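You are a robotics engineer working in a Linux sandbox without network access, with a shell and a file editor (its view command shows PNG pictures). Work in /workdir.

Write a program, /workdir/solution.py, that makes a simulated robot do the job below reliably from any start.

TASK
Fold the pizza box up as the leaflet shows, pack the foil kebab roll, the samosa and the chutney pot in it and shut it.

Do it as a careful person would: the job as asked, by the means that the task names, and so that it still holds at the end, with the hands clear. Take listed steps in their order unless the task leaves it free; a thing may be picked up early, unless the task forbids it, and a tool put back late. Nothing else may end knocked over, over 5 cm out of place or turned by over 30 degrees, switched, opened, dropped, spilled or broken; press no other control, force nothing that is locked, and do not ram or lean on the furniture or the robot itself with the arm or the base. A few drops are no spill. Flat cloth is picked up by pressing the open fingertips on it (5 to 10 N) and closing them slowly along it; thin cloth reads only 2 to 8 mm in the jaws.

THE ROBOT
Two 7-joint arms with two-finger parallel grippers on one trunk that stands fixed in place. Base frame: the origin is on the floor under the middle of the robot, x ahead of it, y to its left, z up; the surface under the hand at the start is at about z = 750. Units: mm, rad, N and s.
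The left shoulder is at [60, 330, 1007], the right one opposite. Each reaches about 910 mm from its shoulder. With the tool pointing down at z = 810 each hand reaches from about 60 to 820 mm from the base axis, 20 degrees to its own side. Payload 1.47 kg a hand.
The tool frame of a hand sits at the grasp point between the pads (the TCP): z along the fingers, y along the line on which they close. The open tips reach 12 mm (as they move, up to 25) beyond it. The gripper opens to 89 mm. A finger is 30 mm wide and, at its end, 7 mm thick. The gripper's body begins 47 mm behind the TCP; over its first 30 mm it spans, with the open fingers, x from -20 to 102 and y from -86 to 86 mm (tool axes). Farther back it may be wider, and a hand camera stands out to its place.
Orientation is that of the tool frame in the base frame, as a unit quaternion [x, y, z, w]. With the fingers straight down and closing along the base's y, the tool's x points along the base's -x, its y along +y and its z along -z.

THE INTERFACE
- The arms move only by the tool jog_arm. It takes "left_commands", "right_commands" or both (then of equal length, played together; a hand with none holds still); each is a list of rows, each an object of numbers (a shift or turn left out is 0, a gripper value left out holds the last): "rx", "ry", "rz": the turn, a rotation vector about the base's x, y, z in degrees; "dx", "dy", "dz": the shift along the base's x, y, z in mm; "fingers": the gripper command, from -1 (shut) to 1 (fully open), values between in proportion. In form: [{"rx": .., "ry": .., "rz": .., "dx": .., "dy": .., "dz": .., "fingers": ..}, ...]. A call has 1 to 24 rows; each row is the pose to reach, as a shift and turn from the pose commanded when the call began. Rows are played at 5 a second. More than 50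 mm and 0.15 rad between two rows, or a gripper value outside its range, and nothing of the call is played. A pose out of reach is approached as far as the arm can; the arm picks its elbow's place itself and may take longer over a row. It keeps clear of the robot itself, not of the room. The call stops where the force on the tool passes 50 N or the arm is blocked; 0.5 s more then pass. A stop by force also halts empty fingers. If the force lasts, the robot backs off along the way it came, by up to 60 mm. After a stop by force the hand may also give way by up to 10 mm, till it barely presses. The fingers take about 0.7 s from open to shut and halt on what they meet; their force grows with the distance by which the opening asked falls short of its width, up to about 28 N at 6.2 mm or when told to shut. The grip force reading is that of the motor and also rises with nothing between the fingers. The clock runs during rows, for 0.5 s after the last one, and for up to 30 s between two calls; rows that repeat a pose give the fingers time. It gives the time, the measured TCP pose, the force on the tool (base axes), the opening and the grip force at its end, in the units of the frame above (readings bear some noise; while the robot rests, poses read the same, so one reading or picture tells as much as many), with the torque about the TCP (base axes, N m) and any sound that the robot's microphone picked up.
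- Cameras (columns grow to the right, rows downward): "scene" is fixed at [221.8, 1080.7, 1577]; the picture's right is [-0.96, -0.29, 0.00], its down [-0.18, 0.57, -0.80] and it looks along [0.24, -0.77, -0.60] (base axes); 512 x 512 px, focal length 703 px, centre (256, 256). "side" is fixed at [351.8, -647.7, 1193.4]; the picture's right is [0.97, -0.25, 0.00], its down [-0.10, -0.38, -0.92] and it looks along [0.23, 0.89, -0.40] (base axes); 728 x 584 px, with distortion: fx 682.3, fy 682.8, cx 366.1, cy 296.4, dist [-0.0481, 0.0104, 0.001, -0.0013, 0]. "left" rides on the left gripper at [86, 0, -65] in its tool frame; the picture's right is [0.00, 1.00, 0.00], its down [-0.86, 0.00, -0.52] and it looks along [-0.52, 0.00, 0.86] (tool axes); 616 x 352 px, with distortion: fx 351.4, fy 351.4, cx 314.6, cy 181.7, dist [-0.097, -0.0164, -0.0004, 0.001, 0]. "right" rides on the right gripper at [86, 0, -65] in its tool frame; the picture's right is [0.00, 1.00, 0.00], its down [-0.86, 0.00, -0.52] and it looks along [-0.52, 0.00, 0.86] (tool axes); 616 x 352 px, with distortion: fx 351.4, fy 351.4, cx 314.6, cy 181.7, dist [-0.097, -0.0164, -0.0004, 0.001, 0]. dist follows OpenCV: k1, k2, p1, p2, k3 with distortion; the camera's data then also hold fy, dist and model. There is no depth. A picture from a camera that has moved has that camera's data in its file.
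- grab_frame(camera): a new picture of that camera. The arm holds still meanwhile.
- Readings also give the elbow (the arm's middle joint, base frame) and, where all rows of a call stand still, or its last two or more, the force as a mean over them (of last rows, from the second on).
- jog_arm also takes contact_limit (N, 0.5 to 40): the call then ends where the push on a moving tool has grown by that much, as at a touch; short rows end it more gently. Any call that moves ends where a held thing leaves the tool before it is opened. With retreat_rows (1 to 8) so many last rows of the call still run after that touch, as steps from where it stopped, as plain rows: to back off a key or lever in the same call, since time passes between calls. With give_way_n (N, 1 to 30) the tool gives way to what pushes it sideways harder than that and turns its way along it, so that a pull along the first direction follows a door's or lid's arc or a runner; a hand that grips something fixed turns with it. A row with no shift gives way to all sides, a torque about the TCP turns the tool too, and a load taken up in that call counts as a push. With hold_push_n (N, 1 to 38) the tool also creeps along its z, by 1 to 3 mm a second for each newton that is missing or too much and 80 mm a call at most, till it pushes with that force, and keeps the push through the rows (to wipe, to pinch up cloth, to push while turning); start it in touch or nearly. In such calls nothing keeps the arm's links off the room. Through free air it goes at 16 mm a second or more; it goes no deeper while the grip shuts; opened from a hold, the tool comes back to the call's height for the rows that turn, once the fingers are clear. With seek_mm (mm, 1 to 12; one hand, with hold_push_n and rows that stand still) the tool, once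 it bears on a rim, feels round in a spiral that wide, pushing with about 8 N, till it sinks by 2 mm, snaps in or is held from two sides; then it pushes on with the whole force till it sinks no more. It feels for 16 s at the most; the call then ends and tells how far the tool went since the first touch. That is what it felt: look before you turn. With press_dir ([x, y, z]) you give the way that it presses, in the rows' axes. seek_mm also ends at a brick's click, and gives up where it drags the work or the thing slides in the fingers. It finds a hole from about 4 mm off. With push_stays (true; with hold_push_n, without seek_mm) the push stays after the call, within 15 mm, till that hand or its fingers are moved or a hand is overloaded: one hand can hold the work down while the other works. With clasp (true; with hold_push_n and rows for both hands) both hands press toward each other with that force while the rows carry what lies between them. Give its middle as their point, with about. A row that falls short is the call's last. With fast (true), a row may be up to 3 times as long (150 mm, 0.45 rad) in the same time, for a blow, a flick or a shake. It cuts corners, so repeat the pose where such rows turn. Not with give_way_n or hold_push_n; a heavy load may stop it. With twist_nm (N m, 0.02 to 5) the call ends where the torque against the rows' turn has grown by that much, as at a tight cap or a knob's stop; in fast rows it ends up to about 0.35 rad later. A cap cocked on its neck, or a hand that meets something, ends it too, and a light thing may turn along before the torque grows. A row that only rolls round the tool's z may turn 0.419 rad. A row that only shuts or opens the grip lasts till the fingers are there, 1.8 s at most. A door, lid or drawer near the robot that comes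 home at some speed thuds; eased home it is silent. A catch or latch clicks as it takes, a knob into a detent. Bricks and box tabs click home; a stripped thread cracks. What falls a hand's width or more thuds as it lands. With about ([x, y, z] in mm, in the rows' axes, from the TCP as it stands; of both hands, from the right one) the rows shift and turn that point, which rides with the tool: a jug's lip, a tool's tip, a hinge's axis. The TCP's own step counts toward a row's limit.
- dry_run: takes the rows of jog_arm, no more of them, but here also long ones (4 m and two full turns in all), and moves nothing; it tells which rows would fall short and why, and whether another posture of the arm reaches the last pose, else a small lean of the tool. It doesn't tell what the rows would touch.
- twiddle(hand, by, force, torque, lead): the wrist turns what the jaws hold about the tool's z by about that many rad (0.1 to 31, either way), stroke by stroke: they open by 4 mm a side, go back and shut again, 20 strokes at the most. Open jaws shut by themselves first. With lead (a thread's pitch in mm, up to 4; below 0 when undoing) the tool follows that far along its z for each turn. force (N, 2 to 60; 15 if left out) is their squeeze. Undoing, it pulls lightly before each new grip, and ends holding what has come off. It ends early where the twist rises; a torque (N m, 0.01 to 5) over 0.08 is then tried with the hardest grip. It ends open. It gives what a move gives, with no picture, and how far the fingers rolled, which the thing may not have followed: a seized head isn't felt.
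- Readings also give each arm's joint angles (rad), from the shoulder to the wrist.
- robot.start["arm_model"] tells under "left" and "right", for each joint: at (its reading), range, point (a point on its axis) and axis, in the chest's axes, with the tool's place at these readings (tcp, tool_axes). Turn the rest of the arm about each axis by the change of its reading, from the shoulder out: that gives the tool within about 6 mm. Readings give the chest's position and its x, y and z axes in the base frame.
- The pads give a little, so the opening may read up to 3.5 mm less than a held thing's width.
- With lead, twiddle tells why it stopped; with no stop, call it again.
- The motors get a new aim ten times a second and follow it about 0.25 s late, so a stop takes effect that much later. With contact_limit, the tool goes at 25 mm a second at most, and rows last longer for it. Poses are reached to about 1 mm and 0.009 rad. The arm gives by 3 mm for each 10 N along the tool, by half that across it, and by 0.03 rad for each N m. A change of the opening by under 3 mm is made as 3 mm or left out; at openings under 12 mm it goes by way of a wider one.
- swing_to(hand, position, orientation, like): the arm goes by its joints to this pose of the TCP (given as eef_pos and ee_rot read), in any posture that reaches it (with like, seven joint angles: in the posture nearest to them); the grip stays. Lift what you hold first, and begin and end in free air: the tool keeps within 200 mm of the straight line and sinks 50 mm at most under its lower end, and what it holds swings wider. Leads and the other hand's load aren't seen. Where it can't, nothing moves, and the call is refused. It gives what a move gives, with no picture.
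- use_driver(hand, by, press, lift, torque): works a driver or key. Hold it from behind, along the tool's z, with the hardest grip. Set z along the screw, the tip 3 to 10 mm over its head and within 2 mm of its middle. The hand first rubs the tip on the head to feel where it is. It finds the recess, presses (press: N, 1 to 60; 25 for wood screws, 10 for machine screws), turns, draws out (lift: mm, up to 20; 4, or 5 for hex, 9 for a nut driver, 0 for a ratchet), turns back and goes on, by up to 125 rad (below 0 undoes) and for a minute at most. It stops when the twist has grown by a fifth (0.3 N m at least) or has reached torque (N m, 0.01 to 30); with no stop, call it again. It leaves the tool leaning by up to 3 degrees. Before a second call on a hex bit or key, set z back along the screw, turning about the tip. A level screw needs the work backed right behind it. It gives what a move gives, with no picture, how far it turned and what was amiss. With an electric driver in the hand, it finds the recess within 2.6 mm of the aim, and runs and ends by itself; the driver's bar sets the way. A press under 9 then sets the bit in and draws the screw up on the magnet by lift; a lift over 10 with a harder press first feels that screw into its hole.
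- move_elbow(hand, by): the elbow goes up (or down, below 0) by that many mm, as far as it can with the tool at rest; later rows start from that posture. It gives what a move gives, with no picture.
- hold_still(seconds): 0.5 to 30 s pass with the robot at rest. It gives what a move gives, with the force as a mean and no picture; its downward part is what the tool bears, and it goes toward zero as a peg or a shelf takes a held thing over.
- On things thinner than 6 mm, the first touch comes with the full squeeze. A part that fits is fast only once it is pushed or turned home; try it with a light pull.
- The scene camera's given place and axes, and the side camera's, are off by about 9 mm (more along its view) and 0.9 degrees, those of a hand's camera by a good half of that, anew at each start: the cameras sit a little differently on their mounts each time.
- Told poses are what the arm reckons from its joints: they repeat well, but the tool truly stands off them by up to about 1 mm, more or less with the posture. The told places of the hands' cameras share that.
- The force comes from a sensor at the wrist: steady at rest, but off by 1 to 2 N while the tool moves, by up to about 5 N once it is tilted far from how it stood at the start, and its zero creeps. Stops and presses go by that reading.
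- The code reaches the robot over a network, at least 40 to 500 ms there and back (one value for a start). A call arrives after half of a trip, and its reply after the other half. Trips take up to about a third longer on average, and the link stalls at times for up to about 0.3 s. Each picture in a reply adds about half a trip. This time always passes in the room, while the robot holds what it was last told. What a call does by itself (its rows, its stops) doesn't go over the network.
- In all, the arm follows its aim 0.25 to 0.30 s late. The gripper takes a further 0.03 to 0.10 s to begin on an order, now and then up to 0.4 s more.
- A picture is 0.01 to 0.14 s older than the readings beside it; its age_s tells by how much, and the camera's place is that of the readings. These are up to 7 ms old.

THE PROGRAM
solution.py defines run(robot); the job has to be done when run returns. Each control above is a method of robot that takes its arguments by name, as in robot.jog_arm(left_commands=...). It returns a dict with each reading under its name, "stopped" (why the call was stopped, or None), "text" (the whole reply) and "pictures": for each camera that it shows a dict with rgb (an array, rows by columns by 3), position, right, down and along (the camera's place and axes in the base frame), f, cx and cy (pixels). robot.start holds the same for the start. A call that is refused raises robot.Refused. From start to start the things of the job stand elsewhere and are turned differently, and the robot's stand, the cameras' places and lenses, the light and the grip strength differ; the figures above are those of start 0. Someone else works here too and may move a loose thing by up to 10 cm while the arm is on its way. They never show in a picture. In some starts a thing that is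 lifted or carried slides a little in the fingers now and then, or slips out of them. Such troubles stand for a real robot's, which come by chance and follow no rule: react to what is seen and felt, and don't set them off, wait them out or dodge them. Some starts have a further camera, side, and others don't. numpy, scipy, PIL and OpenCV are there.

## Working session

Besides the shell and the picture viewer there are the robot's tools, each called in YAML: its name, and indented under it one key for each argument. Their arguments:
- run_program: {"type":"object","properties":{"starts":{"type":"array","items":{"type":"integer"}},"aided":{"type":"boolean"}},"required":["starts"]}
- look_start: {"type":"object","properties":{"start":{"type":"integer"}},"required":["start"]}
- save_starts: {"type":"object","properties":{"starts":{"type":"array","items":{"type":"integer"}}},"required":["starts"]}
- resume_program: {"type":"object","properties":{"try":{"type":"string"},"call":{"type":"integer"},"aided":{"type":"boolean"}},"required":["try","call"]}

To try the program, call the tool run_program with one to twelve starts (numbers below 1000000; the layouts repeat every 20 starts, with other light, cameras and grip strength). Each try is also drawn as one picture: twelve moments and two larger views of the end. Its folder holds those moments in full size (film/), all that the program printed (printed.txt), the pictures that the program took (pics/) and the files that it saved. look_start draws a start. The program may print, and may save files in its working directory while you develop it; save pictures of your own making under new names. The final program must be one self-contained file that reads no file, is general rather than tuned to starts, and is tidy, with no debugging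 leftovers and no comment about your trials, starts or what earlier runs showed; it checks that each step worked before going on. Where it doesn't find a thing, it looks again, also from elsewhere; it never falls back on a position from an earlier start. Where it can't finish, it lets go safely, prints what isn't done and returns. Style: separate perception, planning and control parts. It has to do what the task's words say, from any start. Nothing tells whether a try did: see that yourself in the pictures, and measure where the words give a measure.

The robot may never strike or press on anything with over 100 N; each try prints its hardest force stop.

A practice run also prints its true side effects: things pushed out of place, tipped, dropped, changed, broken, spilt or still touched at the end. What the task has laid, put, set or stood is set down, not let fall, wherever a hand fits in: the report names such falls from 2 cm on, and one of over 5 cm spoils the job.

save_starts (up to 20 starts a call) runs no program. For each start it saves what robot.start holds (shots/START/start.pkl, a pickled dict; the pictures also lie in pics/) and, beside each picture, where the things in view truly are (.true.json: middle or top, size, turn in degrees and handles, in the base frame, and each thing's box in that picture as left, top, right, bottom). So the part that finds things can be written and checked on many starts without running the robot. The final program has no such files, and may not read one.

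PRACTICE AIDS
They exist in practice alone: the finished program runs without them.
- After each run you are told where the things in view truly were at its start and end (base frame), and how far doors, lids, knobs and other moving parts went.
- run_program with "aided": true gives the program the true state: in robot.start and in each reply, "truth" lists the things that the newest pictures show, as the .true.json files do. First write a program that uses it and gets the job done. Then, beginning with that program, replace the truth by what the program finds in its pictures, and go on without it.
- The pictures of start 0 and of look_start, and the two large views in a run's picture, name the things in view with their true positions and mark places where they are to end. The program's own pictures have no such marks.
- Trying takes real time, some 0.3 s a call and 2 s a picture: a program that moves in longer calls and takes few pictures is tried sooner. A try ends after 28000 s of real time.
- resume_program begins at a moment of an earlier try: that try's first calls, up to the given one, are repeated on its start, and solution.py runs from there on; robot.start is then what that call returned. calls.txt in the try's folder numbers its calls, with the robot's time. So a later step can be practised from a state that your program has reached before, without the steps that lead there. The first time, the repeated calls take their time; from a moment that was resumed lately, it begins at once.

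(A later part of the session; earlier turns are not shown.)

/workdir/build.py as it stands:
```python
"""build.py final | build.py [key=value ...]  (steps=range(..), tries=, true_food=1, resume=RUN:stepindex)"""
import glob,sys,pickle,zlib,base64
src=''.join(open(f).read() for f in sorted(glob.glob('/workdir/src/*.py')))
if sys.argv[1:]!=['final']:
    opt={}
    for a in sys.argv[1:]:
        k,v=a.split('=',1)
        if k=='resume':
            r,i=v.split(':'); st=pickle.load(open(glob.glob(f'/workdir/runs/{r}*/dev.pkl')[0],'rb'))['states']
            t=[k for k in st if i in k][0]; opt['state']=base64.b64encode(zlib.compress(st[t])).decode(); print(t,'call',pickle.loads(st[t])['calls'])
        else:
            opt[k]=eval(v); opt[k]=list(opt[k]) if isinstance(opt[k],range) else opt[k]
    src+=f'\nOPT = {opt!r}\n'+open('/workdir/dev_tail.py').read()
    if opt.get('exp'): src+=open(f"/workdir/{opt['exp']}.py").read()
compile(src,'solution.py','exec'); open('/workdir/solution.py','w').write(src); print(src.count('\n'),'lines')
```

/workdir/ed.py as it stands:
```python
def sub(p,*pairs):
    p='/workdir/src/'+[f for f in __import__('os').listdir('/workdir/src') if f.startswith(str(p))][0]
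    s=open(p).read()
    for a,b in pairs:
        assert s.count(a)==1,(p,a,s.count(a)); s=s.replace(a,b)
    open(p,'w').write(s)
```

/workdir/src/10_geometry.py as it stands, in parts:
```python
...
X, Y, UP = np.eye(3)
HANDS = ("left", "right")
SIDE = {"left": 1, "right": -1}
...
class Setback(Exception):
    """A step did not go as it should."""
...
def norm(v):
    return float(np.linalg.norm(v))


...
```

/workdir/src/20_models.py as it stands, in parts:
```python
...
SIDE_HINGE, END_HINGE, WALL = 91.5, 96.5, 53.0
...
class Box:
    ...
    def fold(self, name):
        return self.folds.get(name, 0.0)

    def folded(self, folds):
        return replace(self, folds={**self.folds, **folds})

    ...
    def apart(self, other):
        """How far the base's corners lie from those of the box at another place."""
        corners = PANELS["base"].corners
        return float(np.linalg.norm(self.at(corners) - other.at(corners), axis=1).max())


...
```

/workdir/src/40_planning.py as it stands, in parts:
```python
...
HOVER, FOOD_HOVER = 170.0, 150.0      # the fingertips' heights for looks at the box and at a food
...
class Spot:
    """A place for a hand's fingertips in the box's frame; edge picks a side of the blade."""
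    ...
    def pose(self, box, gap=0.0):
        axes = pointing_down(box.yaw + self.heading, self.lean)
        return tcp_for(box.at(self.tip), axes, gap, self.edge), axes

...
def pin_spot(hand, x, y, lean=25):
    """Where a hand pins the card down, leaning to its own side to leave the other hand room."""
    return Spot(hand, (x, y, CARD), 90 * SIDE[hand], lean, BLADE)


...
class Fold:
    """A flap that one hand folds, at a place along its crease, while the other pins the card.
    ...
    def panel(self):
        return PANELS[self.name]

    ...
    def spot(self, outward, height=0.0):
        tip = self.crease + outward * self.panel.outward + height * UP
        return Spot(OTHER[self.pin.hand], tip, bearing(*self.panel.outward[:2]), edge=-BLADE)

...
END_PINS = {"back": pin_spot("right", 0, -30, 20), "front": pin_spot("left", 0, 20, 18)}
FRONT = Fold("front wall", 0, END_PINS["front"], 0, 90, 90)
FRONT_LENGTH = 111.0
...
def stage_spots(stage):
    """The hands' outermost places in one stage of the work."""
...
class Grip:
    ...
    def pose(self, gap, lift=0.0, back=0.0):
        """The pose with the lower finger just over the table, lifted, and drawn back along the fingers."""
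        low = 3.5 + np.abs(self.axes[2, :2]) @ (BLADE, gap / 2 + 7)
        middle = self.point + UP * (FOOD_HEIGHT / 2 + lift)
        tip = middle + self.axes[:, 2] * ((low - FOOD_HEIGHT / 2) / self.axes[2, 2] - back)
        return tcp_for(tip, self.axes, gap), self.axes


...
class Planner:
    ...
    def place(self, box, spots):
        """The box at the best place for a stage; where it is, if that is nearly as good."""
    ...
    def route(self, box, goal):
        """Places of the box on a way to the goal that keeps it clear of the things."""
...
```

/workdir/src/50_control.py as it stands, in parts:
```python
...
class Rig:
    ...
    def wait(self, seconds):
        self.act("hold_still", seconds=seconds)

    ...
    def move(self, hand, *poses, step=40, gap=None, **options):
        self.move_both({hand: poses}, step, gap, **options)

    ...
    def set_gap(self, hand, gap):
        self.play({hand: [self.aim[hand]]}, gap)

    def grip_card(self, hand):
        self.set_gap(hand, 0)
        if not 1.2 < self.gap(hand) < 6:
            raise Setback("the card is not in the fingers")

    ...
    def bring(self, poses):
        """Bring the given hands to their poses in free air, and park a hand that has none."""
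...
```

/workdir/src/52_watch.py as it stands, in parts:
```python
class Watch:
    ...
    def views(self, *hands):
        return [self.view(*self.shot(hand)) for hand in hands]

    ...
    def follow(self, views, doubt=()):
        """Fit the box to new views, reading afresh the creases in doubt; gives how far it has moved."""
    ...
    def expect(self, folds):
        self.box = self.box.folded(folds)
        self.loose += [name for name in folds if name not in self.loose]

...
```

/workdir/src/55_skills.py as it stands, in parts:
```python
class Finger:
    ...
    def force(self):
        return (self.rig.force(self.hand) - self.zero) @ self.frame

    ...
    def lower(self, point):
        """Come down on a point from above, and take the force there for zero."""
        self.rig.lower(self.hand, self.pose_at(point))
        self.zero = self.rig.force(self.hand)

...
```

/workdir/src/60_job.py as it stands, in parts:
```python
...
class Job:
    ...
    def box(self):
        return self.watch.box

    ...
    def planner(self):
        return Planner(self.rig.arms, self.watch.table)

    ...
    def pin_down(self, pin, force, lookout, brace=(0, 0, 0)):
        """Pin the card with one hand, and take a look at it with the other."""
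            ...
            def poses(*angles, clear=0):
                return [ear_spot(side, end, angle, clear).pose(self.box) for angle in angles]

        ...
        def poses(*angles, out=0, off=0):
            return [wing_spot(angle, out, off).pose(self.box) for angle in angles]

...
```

```bash
cd /workdir && for s in 0 14; do grep RES runs/058_start$s/log.txt | sort -s -k2,3| cut -c1-140; done
```

```text
RES 35 0.3 ok [23, 22, 22] [ 8.5 -1.9 28.7] [11.  -1.6 27.2] [2. 1. 0.] [[505.0, 52.0, 751.0] 15.0 ls=7]
RES 35 0.3 ok [23, 22, 22] [11.1 -4.  26.6] [10.6 -0.8 27.2] [3. 2. 0.] [[517.0, 58.0, 751.0] 17.0 ls=9]
RES 35 0.3 ok [21, 21, 21] [ 9.6 -3.1 27.2] [11.1 -1.5 26.4] [1. 2. 0.] [[529.0, 64.0, 751.0] 19.0 ls=11]
RES 35 0.3 ok [22, 20, 21] [10.6 -2.6 27.2] [10.5 -0.4 27.3] [1. 1. 0.] [[545.0, 72.0, 751.0] 21.0 ls=14]
RES 35 0.3 FAIL [23, 20, 20] stopped in row 4 (left hand): the force on the too
RES 38 0.2 ok [23, 21, 21] [ 6.9 -2.5 34.2] [ 8.  -1.1 33.8] [2. 1. 0.] [[510.0, 54.0, 751.0] 16.0 ls=8]
RES 38 0.2 ok [23, 21, 22] [ 7.1 -3.  32.8] [ 8.4 -2.5 31.9] [1. 1. 0.] [[522.0, 60.0, 751.0] 18.0 ls=10]
RES 38 0.2 ok [23, 21, 21] [ 7.  -2.6 33.3] [ 8.1 -1.8 32.5] [1. 1. 0.] [[537.0, 68.0, 751.0] 20.0 ls=13]
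RES 38 0.2 ok [22, 20, 22] [ 7.7 -3.1 32.3] [ 9.  -1.8 31.8] [1. 1. 0.] [[554.0, 76.0, 751.0] 22.0 ls=15]
RES 38 0.2 ok [24, 19, 22] [ 7.5 -1.9 32.7] [ 8.8 -1.6 32.1] [1. 0. 0.] [[567.0, 83.0, 751.0] 23.0 ls=16]
RES 35 0.3 FAIL [] stopped in row 3 (left hand): the force on the too
RES 35 0.3 ok [22, 21, 22] [ 7.9 -0.8 28.6] [ 9.1  0.5 28.6] [2. 1. 0.] [[452.0, -126.0, 751.0] 20.0 ls=8 lbe=1]
RES 35 0.3 ok [21, 22, 22] [ 9.4 -2.7 27.4] [ 9.7  0.  28.4] [2. 2. 0.] [[456.0, -122.0, 751.0] 21.0 ls=8 lbe=1]
RES 35 0.3 ok [22, 20, 23] [ 8.4 -1.4 28.7] [ 9.8 -0.1 29. ] [2. 1. 0.] [[464.0, -116.0, 751.0] 22.0 ls=8 lbe=1]
RES 35 0.3 ok [22, 21, 22] [ 8.8 -0.6 29.3] [ 9.1  0.6 29.7] [1. 1. 0.] [[471.0, -109.0, 751.0] 22.0 ls=11 lbe=1]
RES 38 0.2 ok [21, 21, 22] [ 5.8 -2.8 33.1] [ 7.7  0.4 34.4] [4. 2. 0.] [[447.0, -130.0, 751.0] 20.0 ls=7 lbe=1]
RES 38 0.2 FAIL [] stopped in row 5 (right hand): the force on the to
RES 38 0.2 ok [23, 22, 21] [ 6.8 -0.5 33.1] [ 8.4  0.2 32.8] [2. 1. 0.] [[460.0, -119.0, 751.0] 21.0 ls=6 lbe=1]
RES 38 0.2 ok [22, 23, 21] [ 7.8 -2.2 32.8] [ 8.2 -1.3 33.1] [1. 1. 0.] [[466.0, -113.0, 751.0] 22.0 ls=8 lbe=1]
RES 38 0.2 ok [24, 22, 20] [ 6.6 -0.9 34.1] [ 7.5 -0.4 33.8] [1. 1. 0.] [[476.0, -104.0, 751.0] 22.0 ls=12 lbe=1]
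```

```bash
cd /workdir && grep -B6 'FAIL' runs/058_start14/log.txt | cut -c1-200; grep -B5 'FAIL \[\]' runs/057_start*/log.txt | cut -c25-220
```

```text
  # 26 57.4 jog_ r [ 284.3 -192.4  780.4] F[ 0.  -0.1 -0.2] g0.0/22.3 (l F[ 9.2 -2.1 28.2]) [[439.0, -134.0, 751.0] 19.0 ]
  # 27 59.0 jog_ r [ 284.9 -192.2  774.4] F[-0.7 -0.8  3.8] g0.0/22.7 (l F[ 8.8 -1.8 28.4]) [[439.0, -134.0, 751.0] 19.0 ]
  # 28 61.0 jog_ r [ 289.7 -190.4  774.4] F[-7.  -0.2  4.2] g0.0/22.6 (l F[ 9.  -2.  28.4]) [[439.0, -134.0, 751.0] 19.0 ]
  # 29 62.2 jog_ r [ 290.  -190.2  774.6] F[-17.1  -2.6   5.3] g0.0/21.6 (l F[ 9.4 -2.1 28. ]) [[439.0, -134.0, 751.0] 19.0 ]
  # 30 63.4 jog_ r [ 290.5 -190.   778.7] F[-16.2  -4.4  -1.3] g0.0/22.1 (l F[ 9.5 -2.1 28. ]) [[439.0, -134.0, 751.0] 19.0 ls=4]
  # 31 65.0 jog_ r [ 291.6 -189.4  776.2] F[-0.1 -0.1 -0.3] g0.0/22.7 (l F[-0.8  1.3  3. ]) [[443.0, -132.0, 751.0] 19.0 ls=1] stopped in row 3 (left hand): the force on the tool passed its limit at 5
RES 35 0.3 FAIL [] stopped in row 3 (left hand): the force on the too
--
  # 89 181.4 jog_ l [ 469.9 -113.2  780.3] F[ 7.5 -3.  32.2] g0.0/22.2 [[455.0, -124.0, 751.0] 20.0 lbe=1]
FIT 15 q=0.89 err 0.3 -0.0 0.5
  # 91 183.3 jog_ r [ 302.2 -187.1  870.6] F[-0.3  0.3 -0.1] g0.0/22.5 (l F[ 7.6 -3.  31.8]) [[455.0, -124.0, 751.0] 20.0 lbe=1]
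  # 92 188.2 jog_ r [ 301.9 -186.6  780.7] F[-0.6  0.3 -0.3] g0.0/22.5 (l F[ 7.3 -2.9 32.3]) [[454.0, -124.0, 751.0] 20.0 lbe=1]
  # 93 189.8 jog_ r [ 302.2 -186.3  774.5] F[-1.   0.1  2.9] g0.0/22.7 (l F[ 7.  -2.7 32.5]) [[454.0, -124.0, 751.0] 20.0 lbe=1]
  # 94 191.4 jog_ r [ 305.2 -185.6  774.4] F[-4.8 -1.1 11. ] g0.0/22.8 (l F[-1.3  1.4  3.1]) [[454.0, -124.0, 751.0] 20.0 lbe=1] stopped in row 5 (right hand): the force on the tool passed its limit a
RES 38 0.2 FAIL [] stopped in row 5 (right hand): the force on the to
  # 340 760.1 jog_ r [434.1  17.5 774. ] F[-0.1 -0.4  2.9] g0.0/22.6 (l F[ 9.2 -1.  21.6]) [[579.0, 96.0, 751.0] 26.0 rs=1]
  # 341 762.2 jog_ r [439.8  20.2 774.3] F[-5.7 -5.   5.9] g0.0/21.7 (l F[ 9.3 -1.1 21.4]) [[579.0, 96.0, 751.0] 26.0 rs=1]
  # 342 763.5 jog_ r [440.1  20.4 774.5] F[-12.   -8.1   4.7] g0.0/22.3 (l F[ 9.3 -1.  21.5]) [[579.0, 96.0, 751.0] 26.0 rs=1]
  # 343 764.5 jog_ r [440.3  20.4 774.6] F[-14.5  -7.5   3.9] g0.0/21.7 (l F[ 9.6 -1.1 21.1]) [[579.0, 96.0, 751.0] 26.0 rs=1]
  # 344 766.3 jog_ r [441.6  21.2 778.3] F[0.1 0.  0.1] g0.0/22.4 (l F[ 0.3 -0.5  0.5]) [[581.0, 98.0, 751.0] 26.0 ls=1 rs=1 rfe=1 rbe=1] stopped in row 3 (left hand): the force on the tool passed
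RES 0 0.33 FAIL [] stopped in row 3 (left hand): the force on the too

-  # 267 491.6 jog_ r [ 344.8 -174.4  774.5] F[-3.8 -0.8  6.3] g0.0/23.0 (l F[ 6.3 -3.  25.4]) [[492.0, -100.0, 751.0] 25.0 ls=1 rbe=1]
-  # 268 493.6 jog_ r [ 350.2 -171.9  774.4] F[-8.6 -3.2  4.6] g0.0/21.8 (l F[ 6.4 -3.  25.5]) [[492.0, -100.0, 751.0] 25.0 rbe=1]
-  # 269 494.9 jog_ r [ 350.5 -171.8  774.6] F[-14.7  -4.1   3.1] g0.0/22.1 (l F[ 6.5 -3.  25.3]) [[492.0, -100.0, 751.0] 25.0 rbe=1]
-  # 270 495.9 jog_ r [ 350.7 -171.7  774.7] F[-15.8  -6.4   1.5] g0.0/22.4 (l F[ 6.5 -2.8 25.5]) [[492.0, -100.0, 751.0] 25.0 rbe=1]
-  # 271 497.3 jog_ r [ 352.  -170.6  778.4] F[-0.4  0.3 -0.3] g0.0/23.1 (l F[-1.2  1.4  2.7]) [[495.0, -97.0, 751.0] 25.0 ] stopped in row 3 (left hand): the force on the tool passed its limit at
:RES 7 0.15 FAIL [] stopped in row 3 (left hand): the force on the too
```

```bash
cd /workdir && python3 - <<'E'
from ed import sub
sub('55',("light = self.aim + UP * max(0, self.force[2] - 1) / 3.3","light = self.aim + UP * (max(0, self.force[2]) / 3.3 + 0.4)"))
sub('40',('pin_spot("left", 20, 5), 0.15,','pin_spot("left", 20, 5), 0.25,'),('pin_spot("right", -20, -5), 0.15,','pin_spot("right", -20, -5), 0.25,'),
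('''def wall_spot(height=20.0):
    """Where the left hand grips the left wall to slide the box about."""
    return Spot("left", (-SIDE_HINGE, 0, height), -90)''','''def wall_spot(side, height=20.0):
    """Where the left hand grips a side wall."""
    return Spot("left", (-SIDE[side] * SIDE_HINGE, 0, height), -90)'''),
('FRONT = Fold("front wall", 0, END_PINS["front"], 0, 90, 90)','FRONT = Fold("front wall", 0, END_PINS["front"], 0.2, 90, 90)'))
sub('60',('''    def settle_box(self, stage):
        """Slide the box by its left wall to where the stage can be worked."""
        rig, hand = self.rig, wall_spot().hand
        for _ in range(3):
            goal = self.planner.place(self.box, stage_spots(stage))
            if goal is self.box:
                return
            rig.bring({hand: wall_spot(HOVER).pose(self.box)})
            self.watch.follow(self.watch.views(hand))
            rig.set_gap(hand, 36)
            rig.lower(hand, wall_spot().pose(self.box))
            rig.grip_card(hand)
            rig.move(hand, *(wall_spot().pose(place) for place in self.planner.route(self.box, goal)), step=15)
            self.watch.box = replace(goal, folds=self.box.folds)
            rig.set_gap(hand, 30)
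            rig.move(hand, wall_spot(HOVER).pose(self.box))
            rig.set_gap(hand, 0)
            self.watch.follow(self.watch.views(hand))
            if self.box.apart(goal) < 12:
                return
        raise Setback("the box would not go to its place")
''','''    def take_by_wall(self, side, goal=None):
        """Grip a side wall, which sets it upright; at wish, slide the box by it to a goal."""
        rig, low, high = self.rig, wall_spot(side), wall_spot(side, HOVER)
        rig.bring({low.hand: high.pose(self.box)})
        self.watch.follow(self.watch.views(low.hand))
        rig.set_gap(low.hand, 36)
        rig.lower(low.hand, low.pose(self.box))
        rig.grip_card(low.hand)
        if goal:
            rig.move(low.hand, *map(low.pose, self.planner.route(self.box, goal)), step=15)
            self.watch.box = replace(goal, folds=self.box.folds)
        self.watch.box = self.box.folded({f"{side} side": 90})
        rig.set_gap(low.hand, 30)
        rig.move(low.hand, high.pose(self.box))
        rig.set_gap(low.hand, 0)
        self.watch.follow(self.watch.views(low.hand))

    def settle_box(self, stage):
        """Slide the box to where the stage can be worked."""
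        for _ in range(3):
            goal = self.planner.place(self.box, stage_spots(stage))
            if goal is self.box:
                return
            self.take_by_wall("left", goal)
            if self.box.apart(goal) < 12:
                return
        raise Setback("the box would not go to its place")
'''),
("self.pin_down(fold.pin, 30, lookout,","self.pin_down(fold.pin, 37, lookout,"),
("""            rig.wait(2.5)
            rig.move(hand, *poses(140, 120, 105), step=8)
""","""            jammed = norm(rig.force(hand)) > 9
            rig.wait(2.5)
            rig.move(hand, *poses(140, 120, 105), step=8)
"""),
("""            self.watch.expect({name: 86})
            self.watch.follow(self.watch.views(hand), doubt=[name])
            if self.box.fold(name) < 70:
                raise Setback(f"the {name} did not stay in")
""","""            self.watch.expect({name: 86})
            moved = self.watch.follow(self.watch.views(hand), doubt=[name])
            if jammed or moved > 14 or self.box.fold(name) < 70:
                self.watch.expect({name: 0})
                raise Setback(f"the {name} did not go in")
"""),
("""        self.settle_box("tray")
        self.pin_down(FRONT.pin, 28, FRONT.spot(FRONT_LENGTH + 6))
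""","""        self.settle_box("tray")
        for side in HANDS:
            self.take_by_wall(side)
        self.pin_down(FRONT.pin, 35, FRONT.spot(FRONT_LENGTH + 6), FRONT.brace * FRONT.panel.outward)
"""))
E
python3 build.py tries=2 true_food=1
```

```text
1839 lines
```

run_program:
  starts: [0,1,5,14]
  aided: true

```text
start 0: the program ran to its end; ended at 1097 s after 562 calls; force stops 1, the hardest at 50 N; side effects: none; picture: runs/059_start0/film.png
truly, at the start (base frame, mm): pizza box middle [503.0, 51.0, 751.0], turned 15.0 degrees; foil kebab roll middle [725.0, 146.0, 764.0], turned -95.0 degrees; pizza box inside top [503.0, 52.0, 753.0], turned 15.0 degrees; samosa middle [682.0, 258.0, 764.0], turned 103.0 degrees; chutney pot middle [718.0, -86.0, 764.0], turned -30.0 degrees; toothpick holder middle [429.0, -161.0, 764.0], turned -46.0 degrees; holder cap middle [405.0, -184.0, 764.0], turned -49.0 degrees; pizza box left front ear middle [421.0, -98.0, 751.0], turned to -0.0 degrees (shut 90.0, open 0.0); pizza box inner wall middle [551.0, -126.0, 751.0], turned to -0.0 degrees (shut 90.0, open 0.0); pizza box wall top middle [543.0, -97.0, 751.0], turned to -0.0 degrees (shut 90.0, open 0.0); pizza box front wall middle [535.0, -68.0, 751.0], turned to -0.0 degrees (shut 90.0, open 0.0); curry plate middle [446.0, -317.0, 764.0], turned -50.0 degrees; peach saucer middle [595.0, -195.0, 761.0], turned -90.0 degrees; jug lid middle [632.0, -402.0, 970.0], turned 28.0 degrees; pizza box left side middle [389.0, 20.0, 751.0], turned to 0.0 degrees (shut 90.0, open 0.0); pizza box left lid wing middle [336.0, 259.0, 751.0], turned to 0.0 degrees (shut 90.0, open 0.0)
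truly, at the end (base frame, mm): pizza box middle [464.0, 29.0, 751.0], turned 0.0 degrees; foil kebab roll middle [504.0, 46.0, 767.0], turned -89.0 degrees; pizza box inside top [464.0, 30.0, 753.0], turned 0.0 degrees; samosa middle [434.0, 69.0, 767.0], turned 117.0 degrees; chutney pot middle [428.0, 3.0, 767.0], turned 3.0 degrees; pizza box lid flap middle [463.0, 322.0, 876.0], turned to 100.2 degrees (shut 90.0, open 0.0); pizza box left lid wing middle [362.0, 250.0, 832.0], turned to 45.9 degrees (shut 90.0, open 0.0); pizza box lid middle [463.0, 254.0, 817.0], turned to -0.9 degrees (shut 90.0, open 0.0); holder cap middle [405.0, -184.0, 764.0], turned -49.0 degrees; jug lid middle [632.0, -402.0, 970.0], turned 28.0 degrees; curry plate middle [446.0, -317.0, 764.0], turned -50.0 degrees; toothpick holder middle [429.0, -161.0, 764.0], turned -46.0 degrees; pizza box right lid wing middle [564.0, 250.0, 833.0], turned to 49.8 degrees (shut 90.0, open 0.0); pizza box wall top middle [464.0, -65.0, 804.0], turned to 93.4 degrees (shut 90.0, open 0.0); pizza box left front ear middle [402.0, -65.0, 778.0], turned to 89.6 degrees (shut 90.0, open 0.0); pizza box left back ear middle [401.0, 123.0, 778.0], turned to 86.6 degrees (shut 90.0, open 0.0)
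truly, parts that move: pizza box left front ear turns from 90 (shut) to 0 (open) degrees: -0 at the start, -76 to 152.8 on the way, 89.6 at the end; pizza box inner wall turns from 90 (shut) to 0 (open) degrees: -0 at the start, -0 to 108.8 on the way, 85.8 at the end; pizza box wall top turns from 90 (shut) to 0 (open) degrees: -0 at the start, -0 to 97 on the way, 93.4 at the end; pizza box front wall turns from 90 (shut) to 0 (open) degrees: -0 at the start, -0.2 to 90.6 on the way, 89.5 at the end; pizza box left side turns from 90 (shut) to 0 (open) degrees: 0 at the start, 0 to 160.3 on the way, 89.9 at the end; pizza box left lid wing turns from 90 (shut) to 0 (open) degrees: 0 at the start, 0 to 92.6 on the way, 45.9 at the end; pizza box left back ear turns from 90 (shut) to 0 (open) degrees: 0 at the start, -76 to 152.7 on the way, 86.6 at the end; pizza box lid turns from 90 (shut) to 0 (open) degrees: 0 at the start, -0.9 to 1.5 on the way, -0.9 at the end
Setback in the step 'fold the left side up': stopped in row 2 (left hand): the force on the tool passed its limit at 50 N (the readings are from after the stop); the commanded pose is now the measured one
Setback in the step 'shut the lid': swing_to was refused: it found no way there; nothing moved
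Setback in the step 'shut the lid': swing_to was refused: it found no way there; nothing moved
Not done: shut the lid

start 1: the program ran to its end; ended at 951 s after 549 calls; force stops 0; side effects: none; picture: runs/059_start1/film.png
truly, at the start (base frame, mm): pizza box middle [376.0, 47.0, 751.0], turned 10.0 degrees; foil kebab roll middle [610.0, -5.0, 764.0], turned -96.0 degrees; pizza box inside top [376.0, 48.0, 753.0], turned 10.0 degrees; samosa middle [550.0, 303.0, 764.0], turned 11.0 degrees; chutney pot middle [626.0, -111.0, 764.0], turned -73.0 degrees; pizza box right lid wing middle [438.0, 307.0, 751.0], turned to 0.0 degrees (shut 90.0, open 0.0); pizza box right back ear middle [470.0, 189.0, 751.0], turned to 0.0 degrees (shut 90.0, open 0.0); pizza box wall top middle [403.0, -104.0, 751.0], turned to -0.0 degrees (shut 90.0, open 0.0); pizza box front wall middle [398.0, -74.0, 751.0], turned to -0.0 degrees (shut 90.0, open 0.0); pizza box inner wall middle [409.0, -133.0, 751.0], turned to -0.0 degrees (shut 90.0, open 0.0); pizza box lid middle [332.0, 284.0, 751.0], turned to 0.0 degrees (shut 90.0, open 0.0); pizza box right front ear middle [514.0, -53.0, 751.0], turned to -0.0 degrees (shut 90.0, open 0.0); tumbler middle [580.0, 445.0, 796.0], turned -90.0 degrees; pizza box back wall middle [354.0, 168.0, 751.0], turned to 0.0 degrees (shut 90.0, open 0.0); pizza box right side middle [492.0, 68.0, 751.0], turned to 0.0 degrees (shut 90.0, open 0.0); peach saucer middle [495.0, -245.0, 761.0], turned -90.0 degrees
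truly, at the end (base frame, mm): pizza box middle [378.0, -20.0, 751.0], turned 12.0 degrees; foil kebab roll middle [410.0, 8.0, 767.0], turned -79.0 degrees; pizza box inside top [378.0, -18.0, 753.0], turned 12.0 degrees; samosa middle [334.0, 25.0, 767.0], turned -54.0 degrees; chutney pot middle [351.0, -47.0, 767.0], turned -82.0 degrees; pizza box lid flap middle [317.0, 275.0, 864.0], turned to 99.3 degrees (shut 90.0, open 0.0); jug lid middle [532.0, -452.0, 970.0], turned 28.0 degrees; pizza box right lid wing middle [430.0, 222.0, 826.0], turned to 50.0 degrees (shut 90.0, open 0.0); pizza box lid middle [331.0, 204.0, 810.0], turned to -1.3 degrees (shut 90.0, open 0.0); pizza box left lid wing middle [232.0, 181.0, 825.0], turned to 45.3 degrees (shut 90.0, open 0.0); holder cap middle [304.0, -234.0, 764.0], turned -49.0 degrees; toothpick holder middle [329.0, -211.0, 764.0], turned -46.0 degrees; pizza box wall top middle [397.0, -112.0, 804.0], turned to 93.3 degrees (shut 90.0, open 0.0); curry plate middle [346.0, -367.0, 764.0], turned -50.0 degrees; pizza box left front ear middle [336.0, -124.0, 778.0], turned to 89.6 degrees (shut 90.0, open 0.0); pizza box front wall middle [398.0, -115.0, 778.0], turned to 89.5 degrees (shut 90.0, open 0.0)
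truly, parts that move: pizza box right lid wing turns from 90 (shut) to 0 (open) degrees: 0 at the start, 0 to 96.3 on the way, 50 at the end; pizza box right back ear turns from 90 (shut) to 0 (open) degrees: 0 at the start, -76.7 to 153.9 on the way, 86.8 at the end; pizza box wall top turns from 90 (shut) to 0 (open) degrees: -0 at the start, -0 to 97.2 on the way, 93.3 at the end; pizza box front wall turns from 90 (shut) to 0 (open) degrees: -0 at the start, -0.2 to 90.5 on the way, 89.5 at the end; pizza box inner wall turns from 90 (shut) to 0 (open) degrees: -0 at the start, -0 to 110.1 on the way, 85.9 at the end; pizza box lid turns from 90 (shut) to 0 (open) degrees: 0 at the start, -1.3 to 1.9 on the way, -1.3 at the end; pizza box right front ear turns from 90 (shut) to 0 (open) degrees: -0 at the start, -76.8 to 152.3 on the way, 89.6 at the end; pizza box back wall turns from 90 (shut) to 0 (open) degrees: 0 at the start, -0.1 to 75.5 on the way, 24.5 at the end
Setback in the step 'shut the lid': swing_to was refused: it found no way there; nothing moved
Setback in the step 'shut the lid': swing_to was refused: it found no way there; nothing moved
Not done: shut the lid

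start 5: the program ran to its end; ended at 934 s after 514 calls; force stops 0; side effects: none; picture: runs/059_start5/film.png
truly, at the start (base frame, mm): pizza box middle [582.0, 154.0, 751.0], turned 32.0 degrees; foil kebab roll middle [801.0, 7.0, 764.0], turned -83.0 degrees; pizza box inside top [581.0, 155.0, 753.0], turned 32.0 degrees; samosa middle [788.0, 146.0, 764.0], turned 152.0 degrees; chutney pot middle [665.0, -122.0, 764.0], turned -65.0 degrees; jug lid middle [682.0, -452.0, 970.0], turned 28.0 degrees; peach saucer middle [645.0, -245.0, 761.0], turned -90.0 degrees; toothpick holder middle [479.0, -211.0, 764.0], turned -46.0 degrees; holder cap middle [454.0, -234.0, 764.0], turned -49.0 degrees; water jug middle [660.0, -464.0, 859.0], turned 28.0 degrees; curry plate middle [496.0, -367.0, 764.0], turned -50.0 degrees; pizza box left back ear middle [416.0, 194.0, 751.0], turned to 0.0 degrees (shut 90.0, open 0.0); pizza box left lid wing middle [359.0, 303.0, 751.0], turned to 0.0 degrees (shut 90.0, open 0.0); pizza box back wall middle [516.0, 258.0, 751.0], turned to 0.0 degrees (shut 90.0, open 0.0); pizza box left side middle [482.0, 91.0, 751.0], turned to 0.0 degrees (shut 90.0, open 0.0); pizza box lid middle [452.0, 358.0, 751.0], turned to 0.0 degrees (shut 90.0, open 0.0)
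truly, at the end (base frame, mm): pizza box middle [513.0, 84.0, 751.0], turned 7.0 degrees; foil kebab roll middle [792.0, 28.0, 764.0], turned -62.0 degrees; pizza box inside top [513.0, 85.0, 753.0], turned 7.0 degrees; samosa middle [788.0, 146.0, 764.0], turned 152.0 degrees; chutney pot middle [665.0, -122.0, 764.0], turned -65.0 degrees; pizza box lid flap middle [475.0, 376.0, 875.0], turned to 99.4 degrees (shut 90.0, open 0.0); pizza box left lid wing middle [384.0, 292.0, 831.0], turned to 44.9 degrees (shut 90.0, open 0.0); pizza box lid middle [484.0, 308.0, 816.0], turned to -0.9 degrees (shut 90.0, open 0.0); holder cap middle [454.0, -234.0, 764.0], turned -49.0 degrees; toothpick holder middle [479.0, -211.0, 764.0], turned -46.0 degrees; pizza box right lid wing middle [584.0, 317.0, 832.0], turned to 50.5 degrees (shut 90.0, open 0.0); pizza box left back ear middle [439.0, 170.0, 778.0], turned to 86.0 degrees (shut 90.0, open 0.0); curry plate middle [496.0, -367.0, 764.0], turned -50.0 degrees; pizza box back wall middle [498.0, 203.0, 764.0], turned to 27.1 degrees (shut 90.0, open 0.0); jug lid middle [682.0, -452.0, 970.0], turned 28.0 degrees; pizza box right back ear middle [563.0, 186.0, 778.0], turned to 86.1 degrees (shut 90.0, open 0.0)
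truly, parts that move: pizza box left back ear turns from 90 (shut) to 0 (open) degrees: 0 at the start, -73.4 to 152.4 on the way, 86 at the end; pizza box left lid wing turns from 90 (shut) to 0 (open) degrees: 0 at the start, -2.6 to 91.5 on the way, 44.9 at the end; pizza box back wall turns from 90 (shut) to 0 (open) degrees: 0 at the start, -0.2 to 74.9 on the way, 27.1 at the end; pizza box left side turns from 90 (shut) to 0 (open) degrees: 0 at the start, 0 to 159.5 on the way, 90 at the end; pizza box lid turns from 90 (shut) to 0 (open) degrees: 0 at the start, -0.9 to 2.2 on the way, -0.9 at the end; pizza box left front ear turns from 90 (shut) to 0 (open) degrees: -0 at the start, -73.4 to 152.8 on the way, 89.6 at the end; pizza box inner wall turns from 90 (shut) to 0 (open) degrees: -0 at the start, -0 to 109.1 on the way, 85.7 at the end; pizza box lid flap turns from 90 (shut) to 0 (open) degrees: 0 at the start, 0 to 170.8 on the way, 99.4 at the end
Setback in the step 'pack the foil kebab roll': stopped in row 3 (left hand): the held thing left the tool; the commanded pose is now the measured one
Setback in the step 'pack the foil kebab roll': stopped in row 4 (left hand): the held thing left the tool; the commanded pose is now the measured one
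Not done: pack the foil kebab roll; pack the samosa; pack the chutney pot; shut the lid

start 14: the program ran to its end; ended at 946 s after 514 calls; force stops 0; side effects: none; picture: runs/059_start14/film.png
truly, at the start (base frame, mm): pizza box middle [439.0, -134.0, 751.0], turned 19.0 degrees; foil kebab roll middle [678.0, -57.0, 764.0], turned -90.0 degrees; pizza box inside top [438.0, -133.0, 753.0], turned 19.0 degrees; samosa middle [635.0, 132.0, 764.0], turned 44.0 degrees; chutney pot middle [671.0, -293.0, 764.0], turned 99.0 degrees; pizza box right back ear middle [511.0, 20.0, 751.0], turned to 0.0 degrees (shut 90.0, open 0.0); pizza box right lid wing middle [461.0, 132.0, 751.0], turned to 0.0 degrees (shut 90.0, open 0.0); pizza box back wall middle [399.0, -18.0, 751.0], turned to -0.0 degrees (shut 90.0, open 0.0); pizza box lid middle [360.0, 94.0, 751.0], turned to 0.0 degrees (shut 90.0, open 0.0); pizza box right side middle [551.0, -96.0, 751.0], turned to -0.0 degrees (shut 90.0, open 0.0); pizza box lid flap middle [323.0, 201.0, 751.0], turned to 0.0 degrees (shut 90.0, open 0.0); pizza box left lid wing middle [257.0, 62.0, 751.0], turned to 0.0 degrees (shut 90.0, open 0.0); pizza box left back ear middle [287.0, -57.0, 751.0], turned to 0.0 degrees (shut 90.0, open 0.0); pizza box left front ear middle [367.0, -288.0, 751.0], turned to -0.0 degrees (shut 90.0, open 0.0); toothpick holder middle [379.0, -361.0, 764.0], turned -46.0 degrees; pizza box front wall middle [479.0, -251.0, 751.0], turned to -0.0 degrees (shut 90.0, open 0.0)
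truly, at the end (base frame, mm): pizza box middle [416.0, -36.0, 751.0], turned 8.0 degrees; foil kebab roll middle [451.0, -9.0, 767.0], turned -82.0 degrees; pizza box inside top [416.0, -35.0, 753.0], turned 8.0 degrees; samosa middle [635.0, 134.0, 764.0], turned 43.0 degrees; chutney pot middle [671.0, -293.0, 764.0], turned 99.0 degrees; pizza box lid flap middle [375.0, 254.0, 878.0], turned to 99.1 degrees (shut 90.0, open 0.0); pizza box left lid wing middle [285.0, 168.0, 834.0], turned to 46.8 degrees (shut 90.0, open 0.0); pizza box lid middle [385.0, 186.0, 819.0], turned to -0.8 degrees (shut 90.0, open 0.0); pizza box right lid wing middle [485.0, 196.0, 834.0], turned to 50.1 degrees (shut 90.0, open 0.0); pizza box wall top middle [430.0, -129.0, 804.0], turned to 93.5 degrees (shut 90.0, open 0.0); toothpick holder middle [379.0, -361.0, 764.0], turned -46.0 degrees; pizza box left front ear middle [368.0, -138.0, 778.0], turned to 89.6 degrees (shut 90.0, open 0.0); holder cap middle [354.0, -384.0, 764.0], turned -49.0 degrees; pizza box front wall middle [430.0, -132.0, 778.0], turned to 89.5 degrees (shut 90.0, open 0.0); pizza box inner wall middle [429.0, -125.0, 778.0], turned to 85.7 degrees (shut 90.0, open 0.0); pizza box right front ear middle [491.0, -120.0, 778.0], turned to 89.6 degrees (shut 90.0, open 0.0)
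truly, parts that move: pizza box right back ear turns from 90 (shut) to 0 (open) degrees: 0 at the start, -76.6 to 155.1 on the way, 87.5 at the end; pizza box right lid wing turns from 90 (shut) to 0 (open) degrees: 0 at the start, 0 to 96.9 on the way, 50.1 at the end; pizza box back wall turns from 90 (shut) to 0 (open) degrees: -0 at the start, -0.3 to 75.9 on the way, 28.1 at the end; pizza box lid turns from 90 (shut) to 0 (open) degrees: 0 at the start, -0.8 to 0.6 on the way, -0.8 at the end; pizza box right side turns from 90 (shut) to 0 (open) degrees: -0 at the start, -0 to 160.5 on the way, 89.9 at the end; pizza box lid flap turns from 90 (shut) to 0 (open) degrees: 0 at the start, 0 to 169.5 on the way, 99.1 at the end; pizza box left lid wing turns from 90 (shut) to 0 (open) degrees: 0 at the start, -1.1 to 94.7 on the way, 46.8 at the end; pizza box left back ear turns from 90 (shut) to 0 (open) degrees: 0 at the start, -71.3 to 150.3 on the way, 85.2 at the end
Setback in the step 'pack the foil kebab roll': stopped in row 1 (right hand): the held thing left the tool; the commanded pose is now the measured one
Setback in the step 'pack the samosa': stopped in row 9 (left hand): the force on the tool changed by as much as was asked; the commanded pose now lies on the row's line, as far along as the tool got
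Setback in the step 'pack the samosa': stopped in row 9 (left hand): the force on the tool changed by as much as was asked; the commanded pose now lies on the row's line, as far along as the tool got
Not done: pack the samosa; pack the chutney pot; shut the lid
```

```bash
cd /workdir; grep -A8 'STEP shut' runs/059_start0/log.txt | cut -c1-120; grep -A62 'STEP pack the foil' runs/059_start14/log.txt | sed 's/\[\[.*\]//' | cut -c1-150
```

```text
STEP shut the lid call 539 cpu 23
  # 540 1051.0 jog_ r [428.    2.2 939.6] F[0.5 0.1 0. ] g0.0/23.0 [[464.0, 29.0, 751.0] 0.0 ls=90 rs=90 lfe=90 rfe=90 l
  # 541 1056.6 swin r [ 330.1 -270.  1080. ] F[0.8 0.2 0.2] g0.0/23.0 [[464.0, 29.0, 751.0] 0.0 ls=90 rs=90 lfe=90 rfe=9
  # 542 1059.5 swin l [ 610.8  288.6 1013.3] F[ 0.3 -0.4 -0.6] g0.0/22.8 [[464.0, 29.0, 751.0] 0.0 ls=90 rs=90 lfe=90 rf
  # 543 REFUSED swing_to was refused: it found no way there; nothing moved
SETBACK swing_to was refused: it found no way there; nothing moved line [1825, 1708, 1739, 1103, 1082, 992, 1777, 989] [
  # 544 1062.5 swin l [ 330.6  330.  1080.1] F[ 0.4 -0.4 -0.4] g0.0/22.7 [[464.0, 29.0, 751.0] 0.0 ls=90 rs=90 lfe=90 rf
  # 545 1063.6 jog_ l [ 330.3  330.  1079.8] F[ 0.3 -0.5 -0.3] g0.0/22.1 r [ 330.  -269.8 1079.9] F[0.7 0.4 0. ] g0.0/22
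  # 546 1066.4 swin l [ 310.4  230.4 1120.5] F[ 0.3 -0.4 -0.2] g0.0/22.6 [[464.0, 29.0, 751.0] 0.0 ls=90 rs=90 lfe=90 rf
STEP pack the foil kebab roll call 399 cpu 16
  # 400 748.1 jog_ r [393.3 -98.4 940.2] F[-0.4  0.3 -0.7] g0.0/20.3 
  # 401 749.9 swin r [ 330.4 -269.7 1080.2] F[-0.2  0.7 -0.1] g0.0/19.6 
  # 402 752.0 swin l [ 323.  -130.1  943.7] F[ 0.3  0.  -0.3] g0.0/22.9 
FIT 47 q=0.93 err -0.5 -0.2 -0.5 rlw=50/50.2 lf=95/99.1 llw=47/46.8 bw=29/28.2 l=-2/-0.7
  # 404 754.0 jog_ l [ 323.3 -129.4  943.4] F[ 0.2 -0.2 -0.4] g36.0/0.0 
  # 405 755.4 jog_ l [ 324.4 -129.7  884.4] F[ 0.1 -0.5  0.5] g36.0/0.1 
  # 406 759.8 jog_ l [ 324.3 -129.3  794.2] F[-0.1 -0.2 -0.1] g36.0/0.1 
  # 407 761.2 jog_ l [ 324.3 -129.3  794.3] F[ 0.  -0.2 -0.1] g2.9/24.4 
  # 408 765.5 jog_ l [325.5 -48.8 794.1] F[ 0.4 -0.4  0.1] g2.9/25.1 
  # 409 766.7 jog_ l [325.5 -48.8 794.1] F[ 0.4 -0.4  0.1] g29.9/0.1 
  # 410 768.6 jog_ l [325.  -48.5 944.6] F[-0.2 -0.5 -0.5] g29.9/0.1 
  # 411 770.0 jog_ l [324.9 -48.7 944.6] F[-0.2 -0.5 -0.4] g0.0/23.1 
FIT 48 q=0.88 err 0.1 -0.7 0.2 rlw=50/50.2 lf=95/99.1 llw=47/46.8 bw=29/28.1 l=-2/-0.7
  # 413 773.3 swin l [ 330.8  330.8 1079.9] F[-0.1 -0.3  0.3] g0.0/23.2 
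  # 414 776.9 swin r [664.4 -63.  931.2] F[-0.3  0.1 -0.5] g0.0/20.3 
FOOD 49 foil kebab roll s=0.72 [676.5 -55.5] 88 ([678.0, -57.0, 764.0], -90.0, 0)
  # 416 778.9 jog_ r [663.9 -62.8 837.5] F[-0.4  0.4 -0.2] g56.0/0.1 
FOOD 50 foil kebab roll s=0.56 [670.  -51.5] 97 ([678.0, -57.0, 764.0], -90.0, 0)
  # 418 780.6 jog_ r [663.6 -63.4 836.7] F[-0.1  0.4 -0.4] g56.0/0.0 
  # 419 783.5 jog_ r [674.  -58.9 782.1] F[-0.3  0.3 -0.5] g56.0/0.1 
  # 420 784.5 jog_ r [673.9 -59.  783.6] F[-0.3  0.4 -0.5] g42.0/0.1 
  # 421 785.5 jog_ r [674.  -59.  783.5] F[-0.4  0.4 -0.6] g42.0/0.0 
  # 422 786.7 jog_ r [674. -59. 784.] F[-0.5  0.3 -0.4] g37.1/0.2 
  # 423 788.3 jog_ r [674. -59. 784.] F[-0.4  0.4 -0.5] g40.0/0.0 
  # 424 789.5 jog_ r [674.7 -58.8 785.9] F[-1.3  0.1  3.2] g29.6/9.7 
  # 425 790.2 jog_ r [673.5 -59.2 789.6] F[-0.4  0.5 -0.2] g36.5/0.4  stopped in row 1 (right hand): the held thing left the tool; the commanded pose 
SETBACK stopped in row 1 (right hand): the held thing left the tool; the commanded pose is now the measured one line [1825, 1670, 1430, 1048, 1045, 10
  # 426 791.5 jog_ r [673.4 -59.3 789.3] F[-0.3  0.3 -0.7] g50.5/0.1 
  # 427 793.1 jog_ r [672.9 -58.7 939.3] F[-0.2  0.2 -0.8] g50.5/0.1 
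  # 428 796.5 swin r [ 329.7 -269.9 1080.1] F[-0.4  0.6 -0.5] g50.5/0.1 
  # 429 797.9 jog_ l [ 330.6  330.3 1080. ] F[ 0.  -0.3 -0.1] g0.0/22.8 r [ 329.9 -269.9 1080.2] F[-0.3  0.5 -0.5] g0.0/22.0 
  # 430 800.6 swin l [ 310.4  230.1 1119.6] F[ 0.2 -0.3 -0.2] g0.0/22.2 
  # 431 803.2 swin r [ 309.8 -190.1 1119.8] F[-0.3  0.7 -0.3] g0.0/21.4 
  # 434 807.6 swin l [ 640.3  199.7 1089.8] F[-0.2 -0.1  0. ] g0.0/22.3 
  # 435 811.0 swin r [ 640.5 -110.  1090.5] F[-0.5  0.2 -0.1] g0.0/21.6 
  # 438 814.2 swin l [ 520.7  330.4 1089.7] F[ 0.2 -0.4  0.1] g0.0/22.9 
  # 439 816.5 swin r [ 520.2 -230.5 1090. ] F[-0.7  0.5 -0.1] g0.0/21.5 
FIT 56 q=0.96 err -0.5 -0.4 0.2 rlw=51/50.1 lf=98/99.1 llw=49/46.8 bw=28/28.1 l=-0/-0.8
FIT 56 q=0.94 err -0.5 -0.3 0.2 rlw=51/50.1 lf=121/99.1 llw=49/46.8 bw=27/28.1 l=-0/-0.8
FOOD 56 foil kebab roll s=0.59 [676.5 -56. ] 90 ([677.0, -57.0, 764.0], -90.0, 0)
FOOD 56 samosa s=0.81 [641.5 129. ] 45 ([635.0, 132.0, 764.0], 44.0, 0)
FOOD 56 chutney pot s=0.74 [ 671.5 -293.5] 0 ([671.0, -293.0, 764.0], 99.0, 0)
  # 442 822.0 swin l [ 330.5  330.1 1079.6] F[ 0.  -0.3  0. ] g0.0/22.3 
  # 443 826.0 swin r [662.9 -62.7 931.1] F[-0.2  0.5 -0.4] g0.0/21.4 
FOOD 57 foil kebab roll s=0.76 [675.5 -54. ] 88 ([677.0, -57.0, 764.0], -90.0, 0)
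  # 445 828.2 jog_ r [662.9 -63.4 836.3] F[-0.2  0.4 -0.4] g55.7/0.0 
FOOD 58 foil kebab roll s=0.58 [669. -53.] 97 ([677.0, -57.0, 764.0], -90.0, 0)
  # 447 829.8 jog_ r [663.1 -63.6 836.7] F[-0.3  0.5 -0.5] g55.7/0.1 
  # 448 832.8 jog_ r [673.7 -58.6 782.8] F[-0.3  0.4 -0.5] g55.7/0.1 
  # 449 833.8 jog_ r [674.  -58.8 784. ] F[-0.4  0.4 -0.4] g41.5/0.1 
  # 450 834.8 jog_ r [674.  -58.8 783.8] F[-0.4  0.5 -0.4] g41.5/0.1 
  # 451 835.8 jog_ r [673.9 -58.8 784.1] F[-0.8  0.3  0. ] g37.1/0.6 
  # 452 836.8 jog_ r [673.9 -58.8 784.1] F[-0.4  0.7 -0.5] g40.0/0.0 
  # 453 838.8 jog_ r [673.2 -59.  783.6] F[-0.6  0.2 -0.9] g36.0/0.7  stopped in row 1 (right hand): the held thing left the tool; the commanded pose 
  # 454 839.8 jog_ r [673.3 -58.9 783.7] F[-0.2  0.5 -0.6] g36.0/0.8 
  # 455 841.3 jog_ r [673.3 -58.9 783.7] F[-0.4  0.4 -0.7] g39.1/0.1 
  # 456 843.0 jog_ r [672.7 -59.3 782.9] F[-0.3  0.3 -0.6] g34.8/0.1  stopped in row 1 (right hand): the held thing left the tool; the commanded pose 
  # 457 844.0 jog_ r [673.7 -58.8 783.6] F[-0.1  0.5 -0.2] g35.1/1.7 
  # 458 845.5 jog_ r [673.7 -58.8 783.5] F[-0.3  0.7 -0.9] g38.0/0.3 
  # 459 846.7 jog_ r [674.1 -58.8 784.6] F[-0.3  0.8  0.9] g33.9/2.1 
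  # 460 848.3 jog_ r [672.9 -58.  783.6] F[-0.2  0.6 -0.9] g37.1/0.1 
  # 461 849.4 jog_ r [673.1 -57.7 784.5] F[-0.9  0.7  1. ] g32.5/2.3  stopped in row 1 (right hand): the held thing left the tool; the commanded pose 
```

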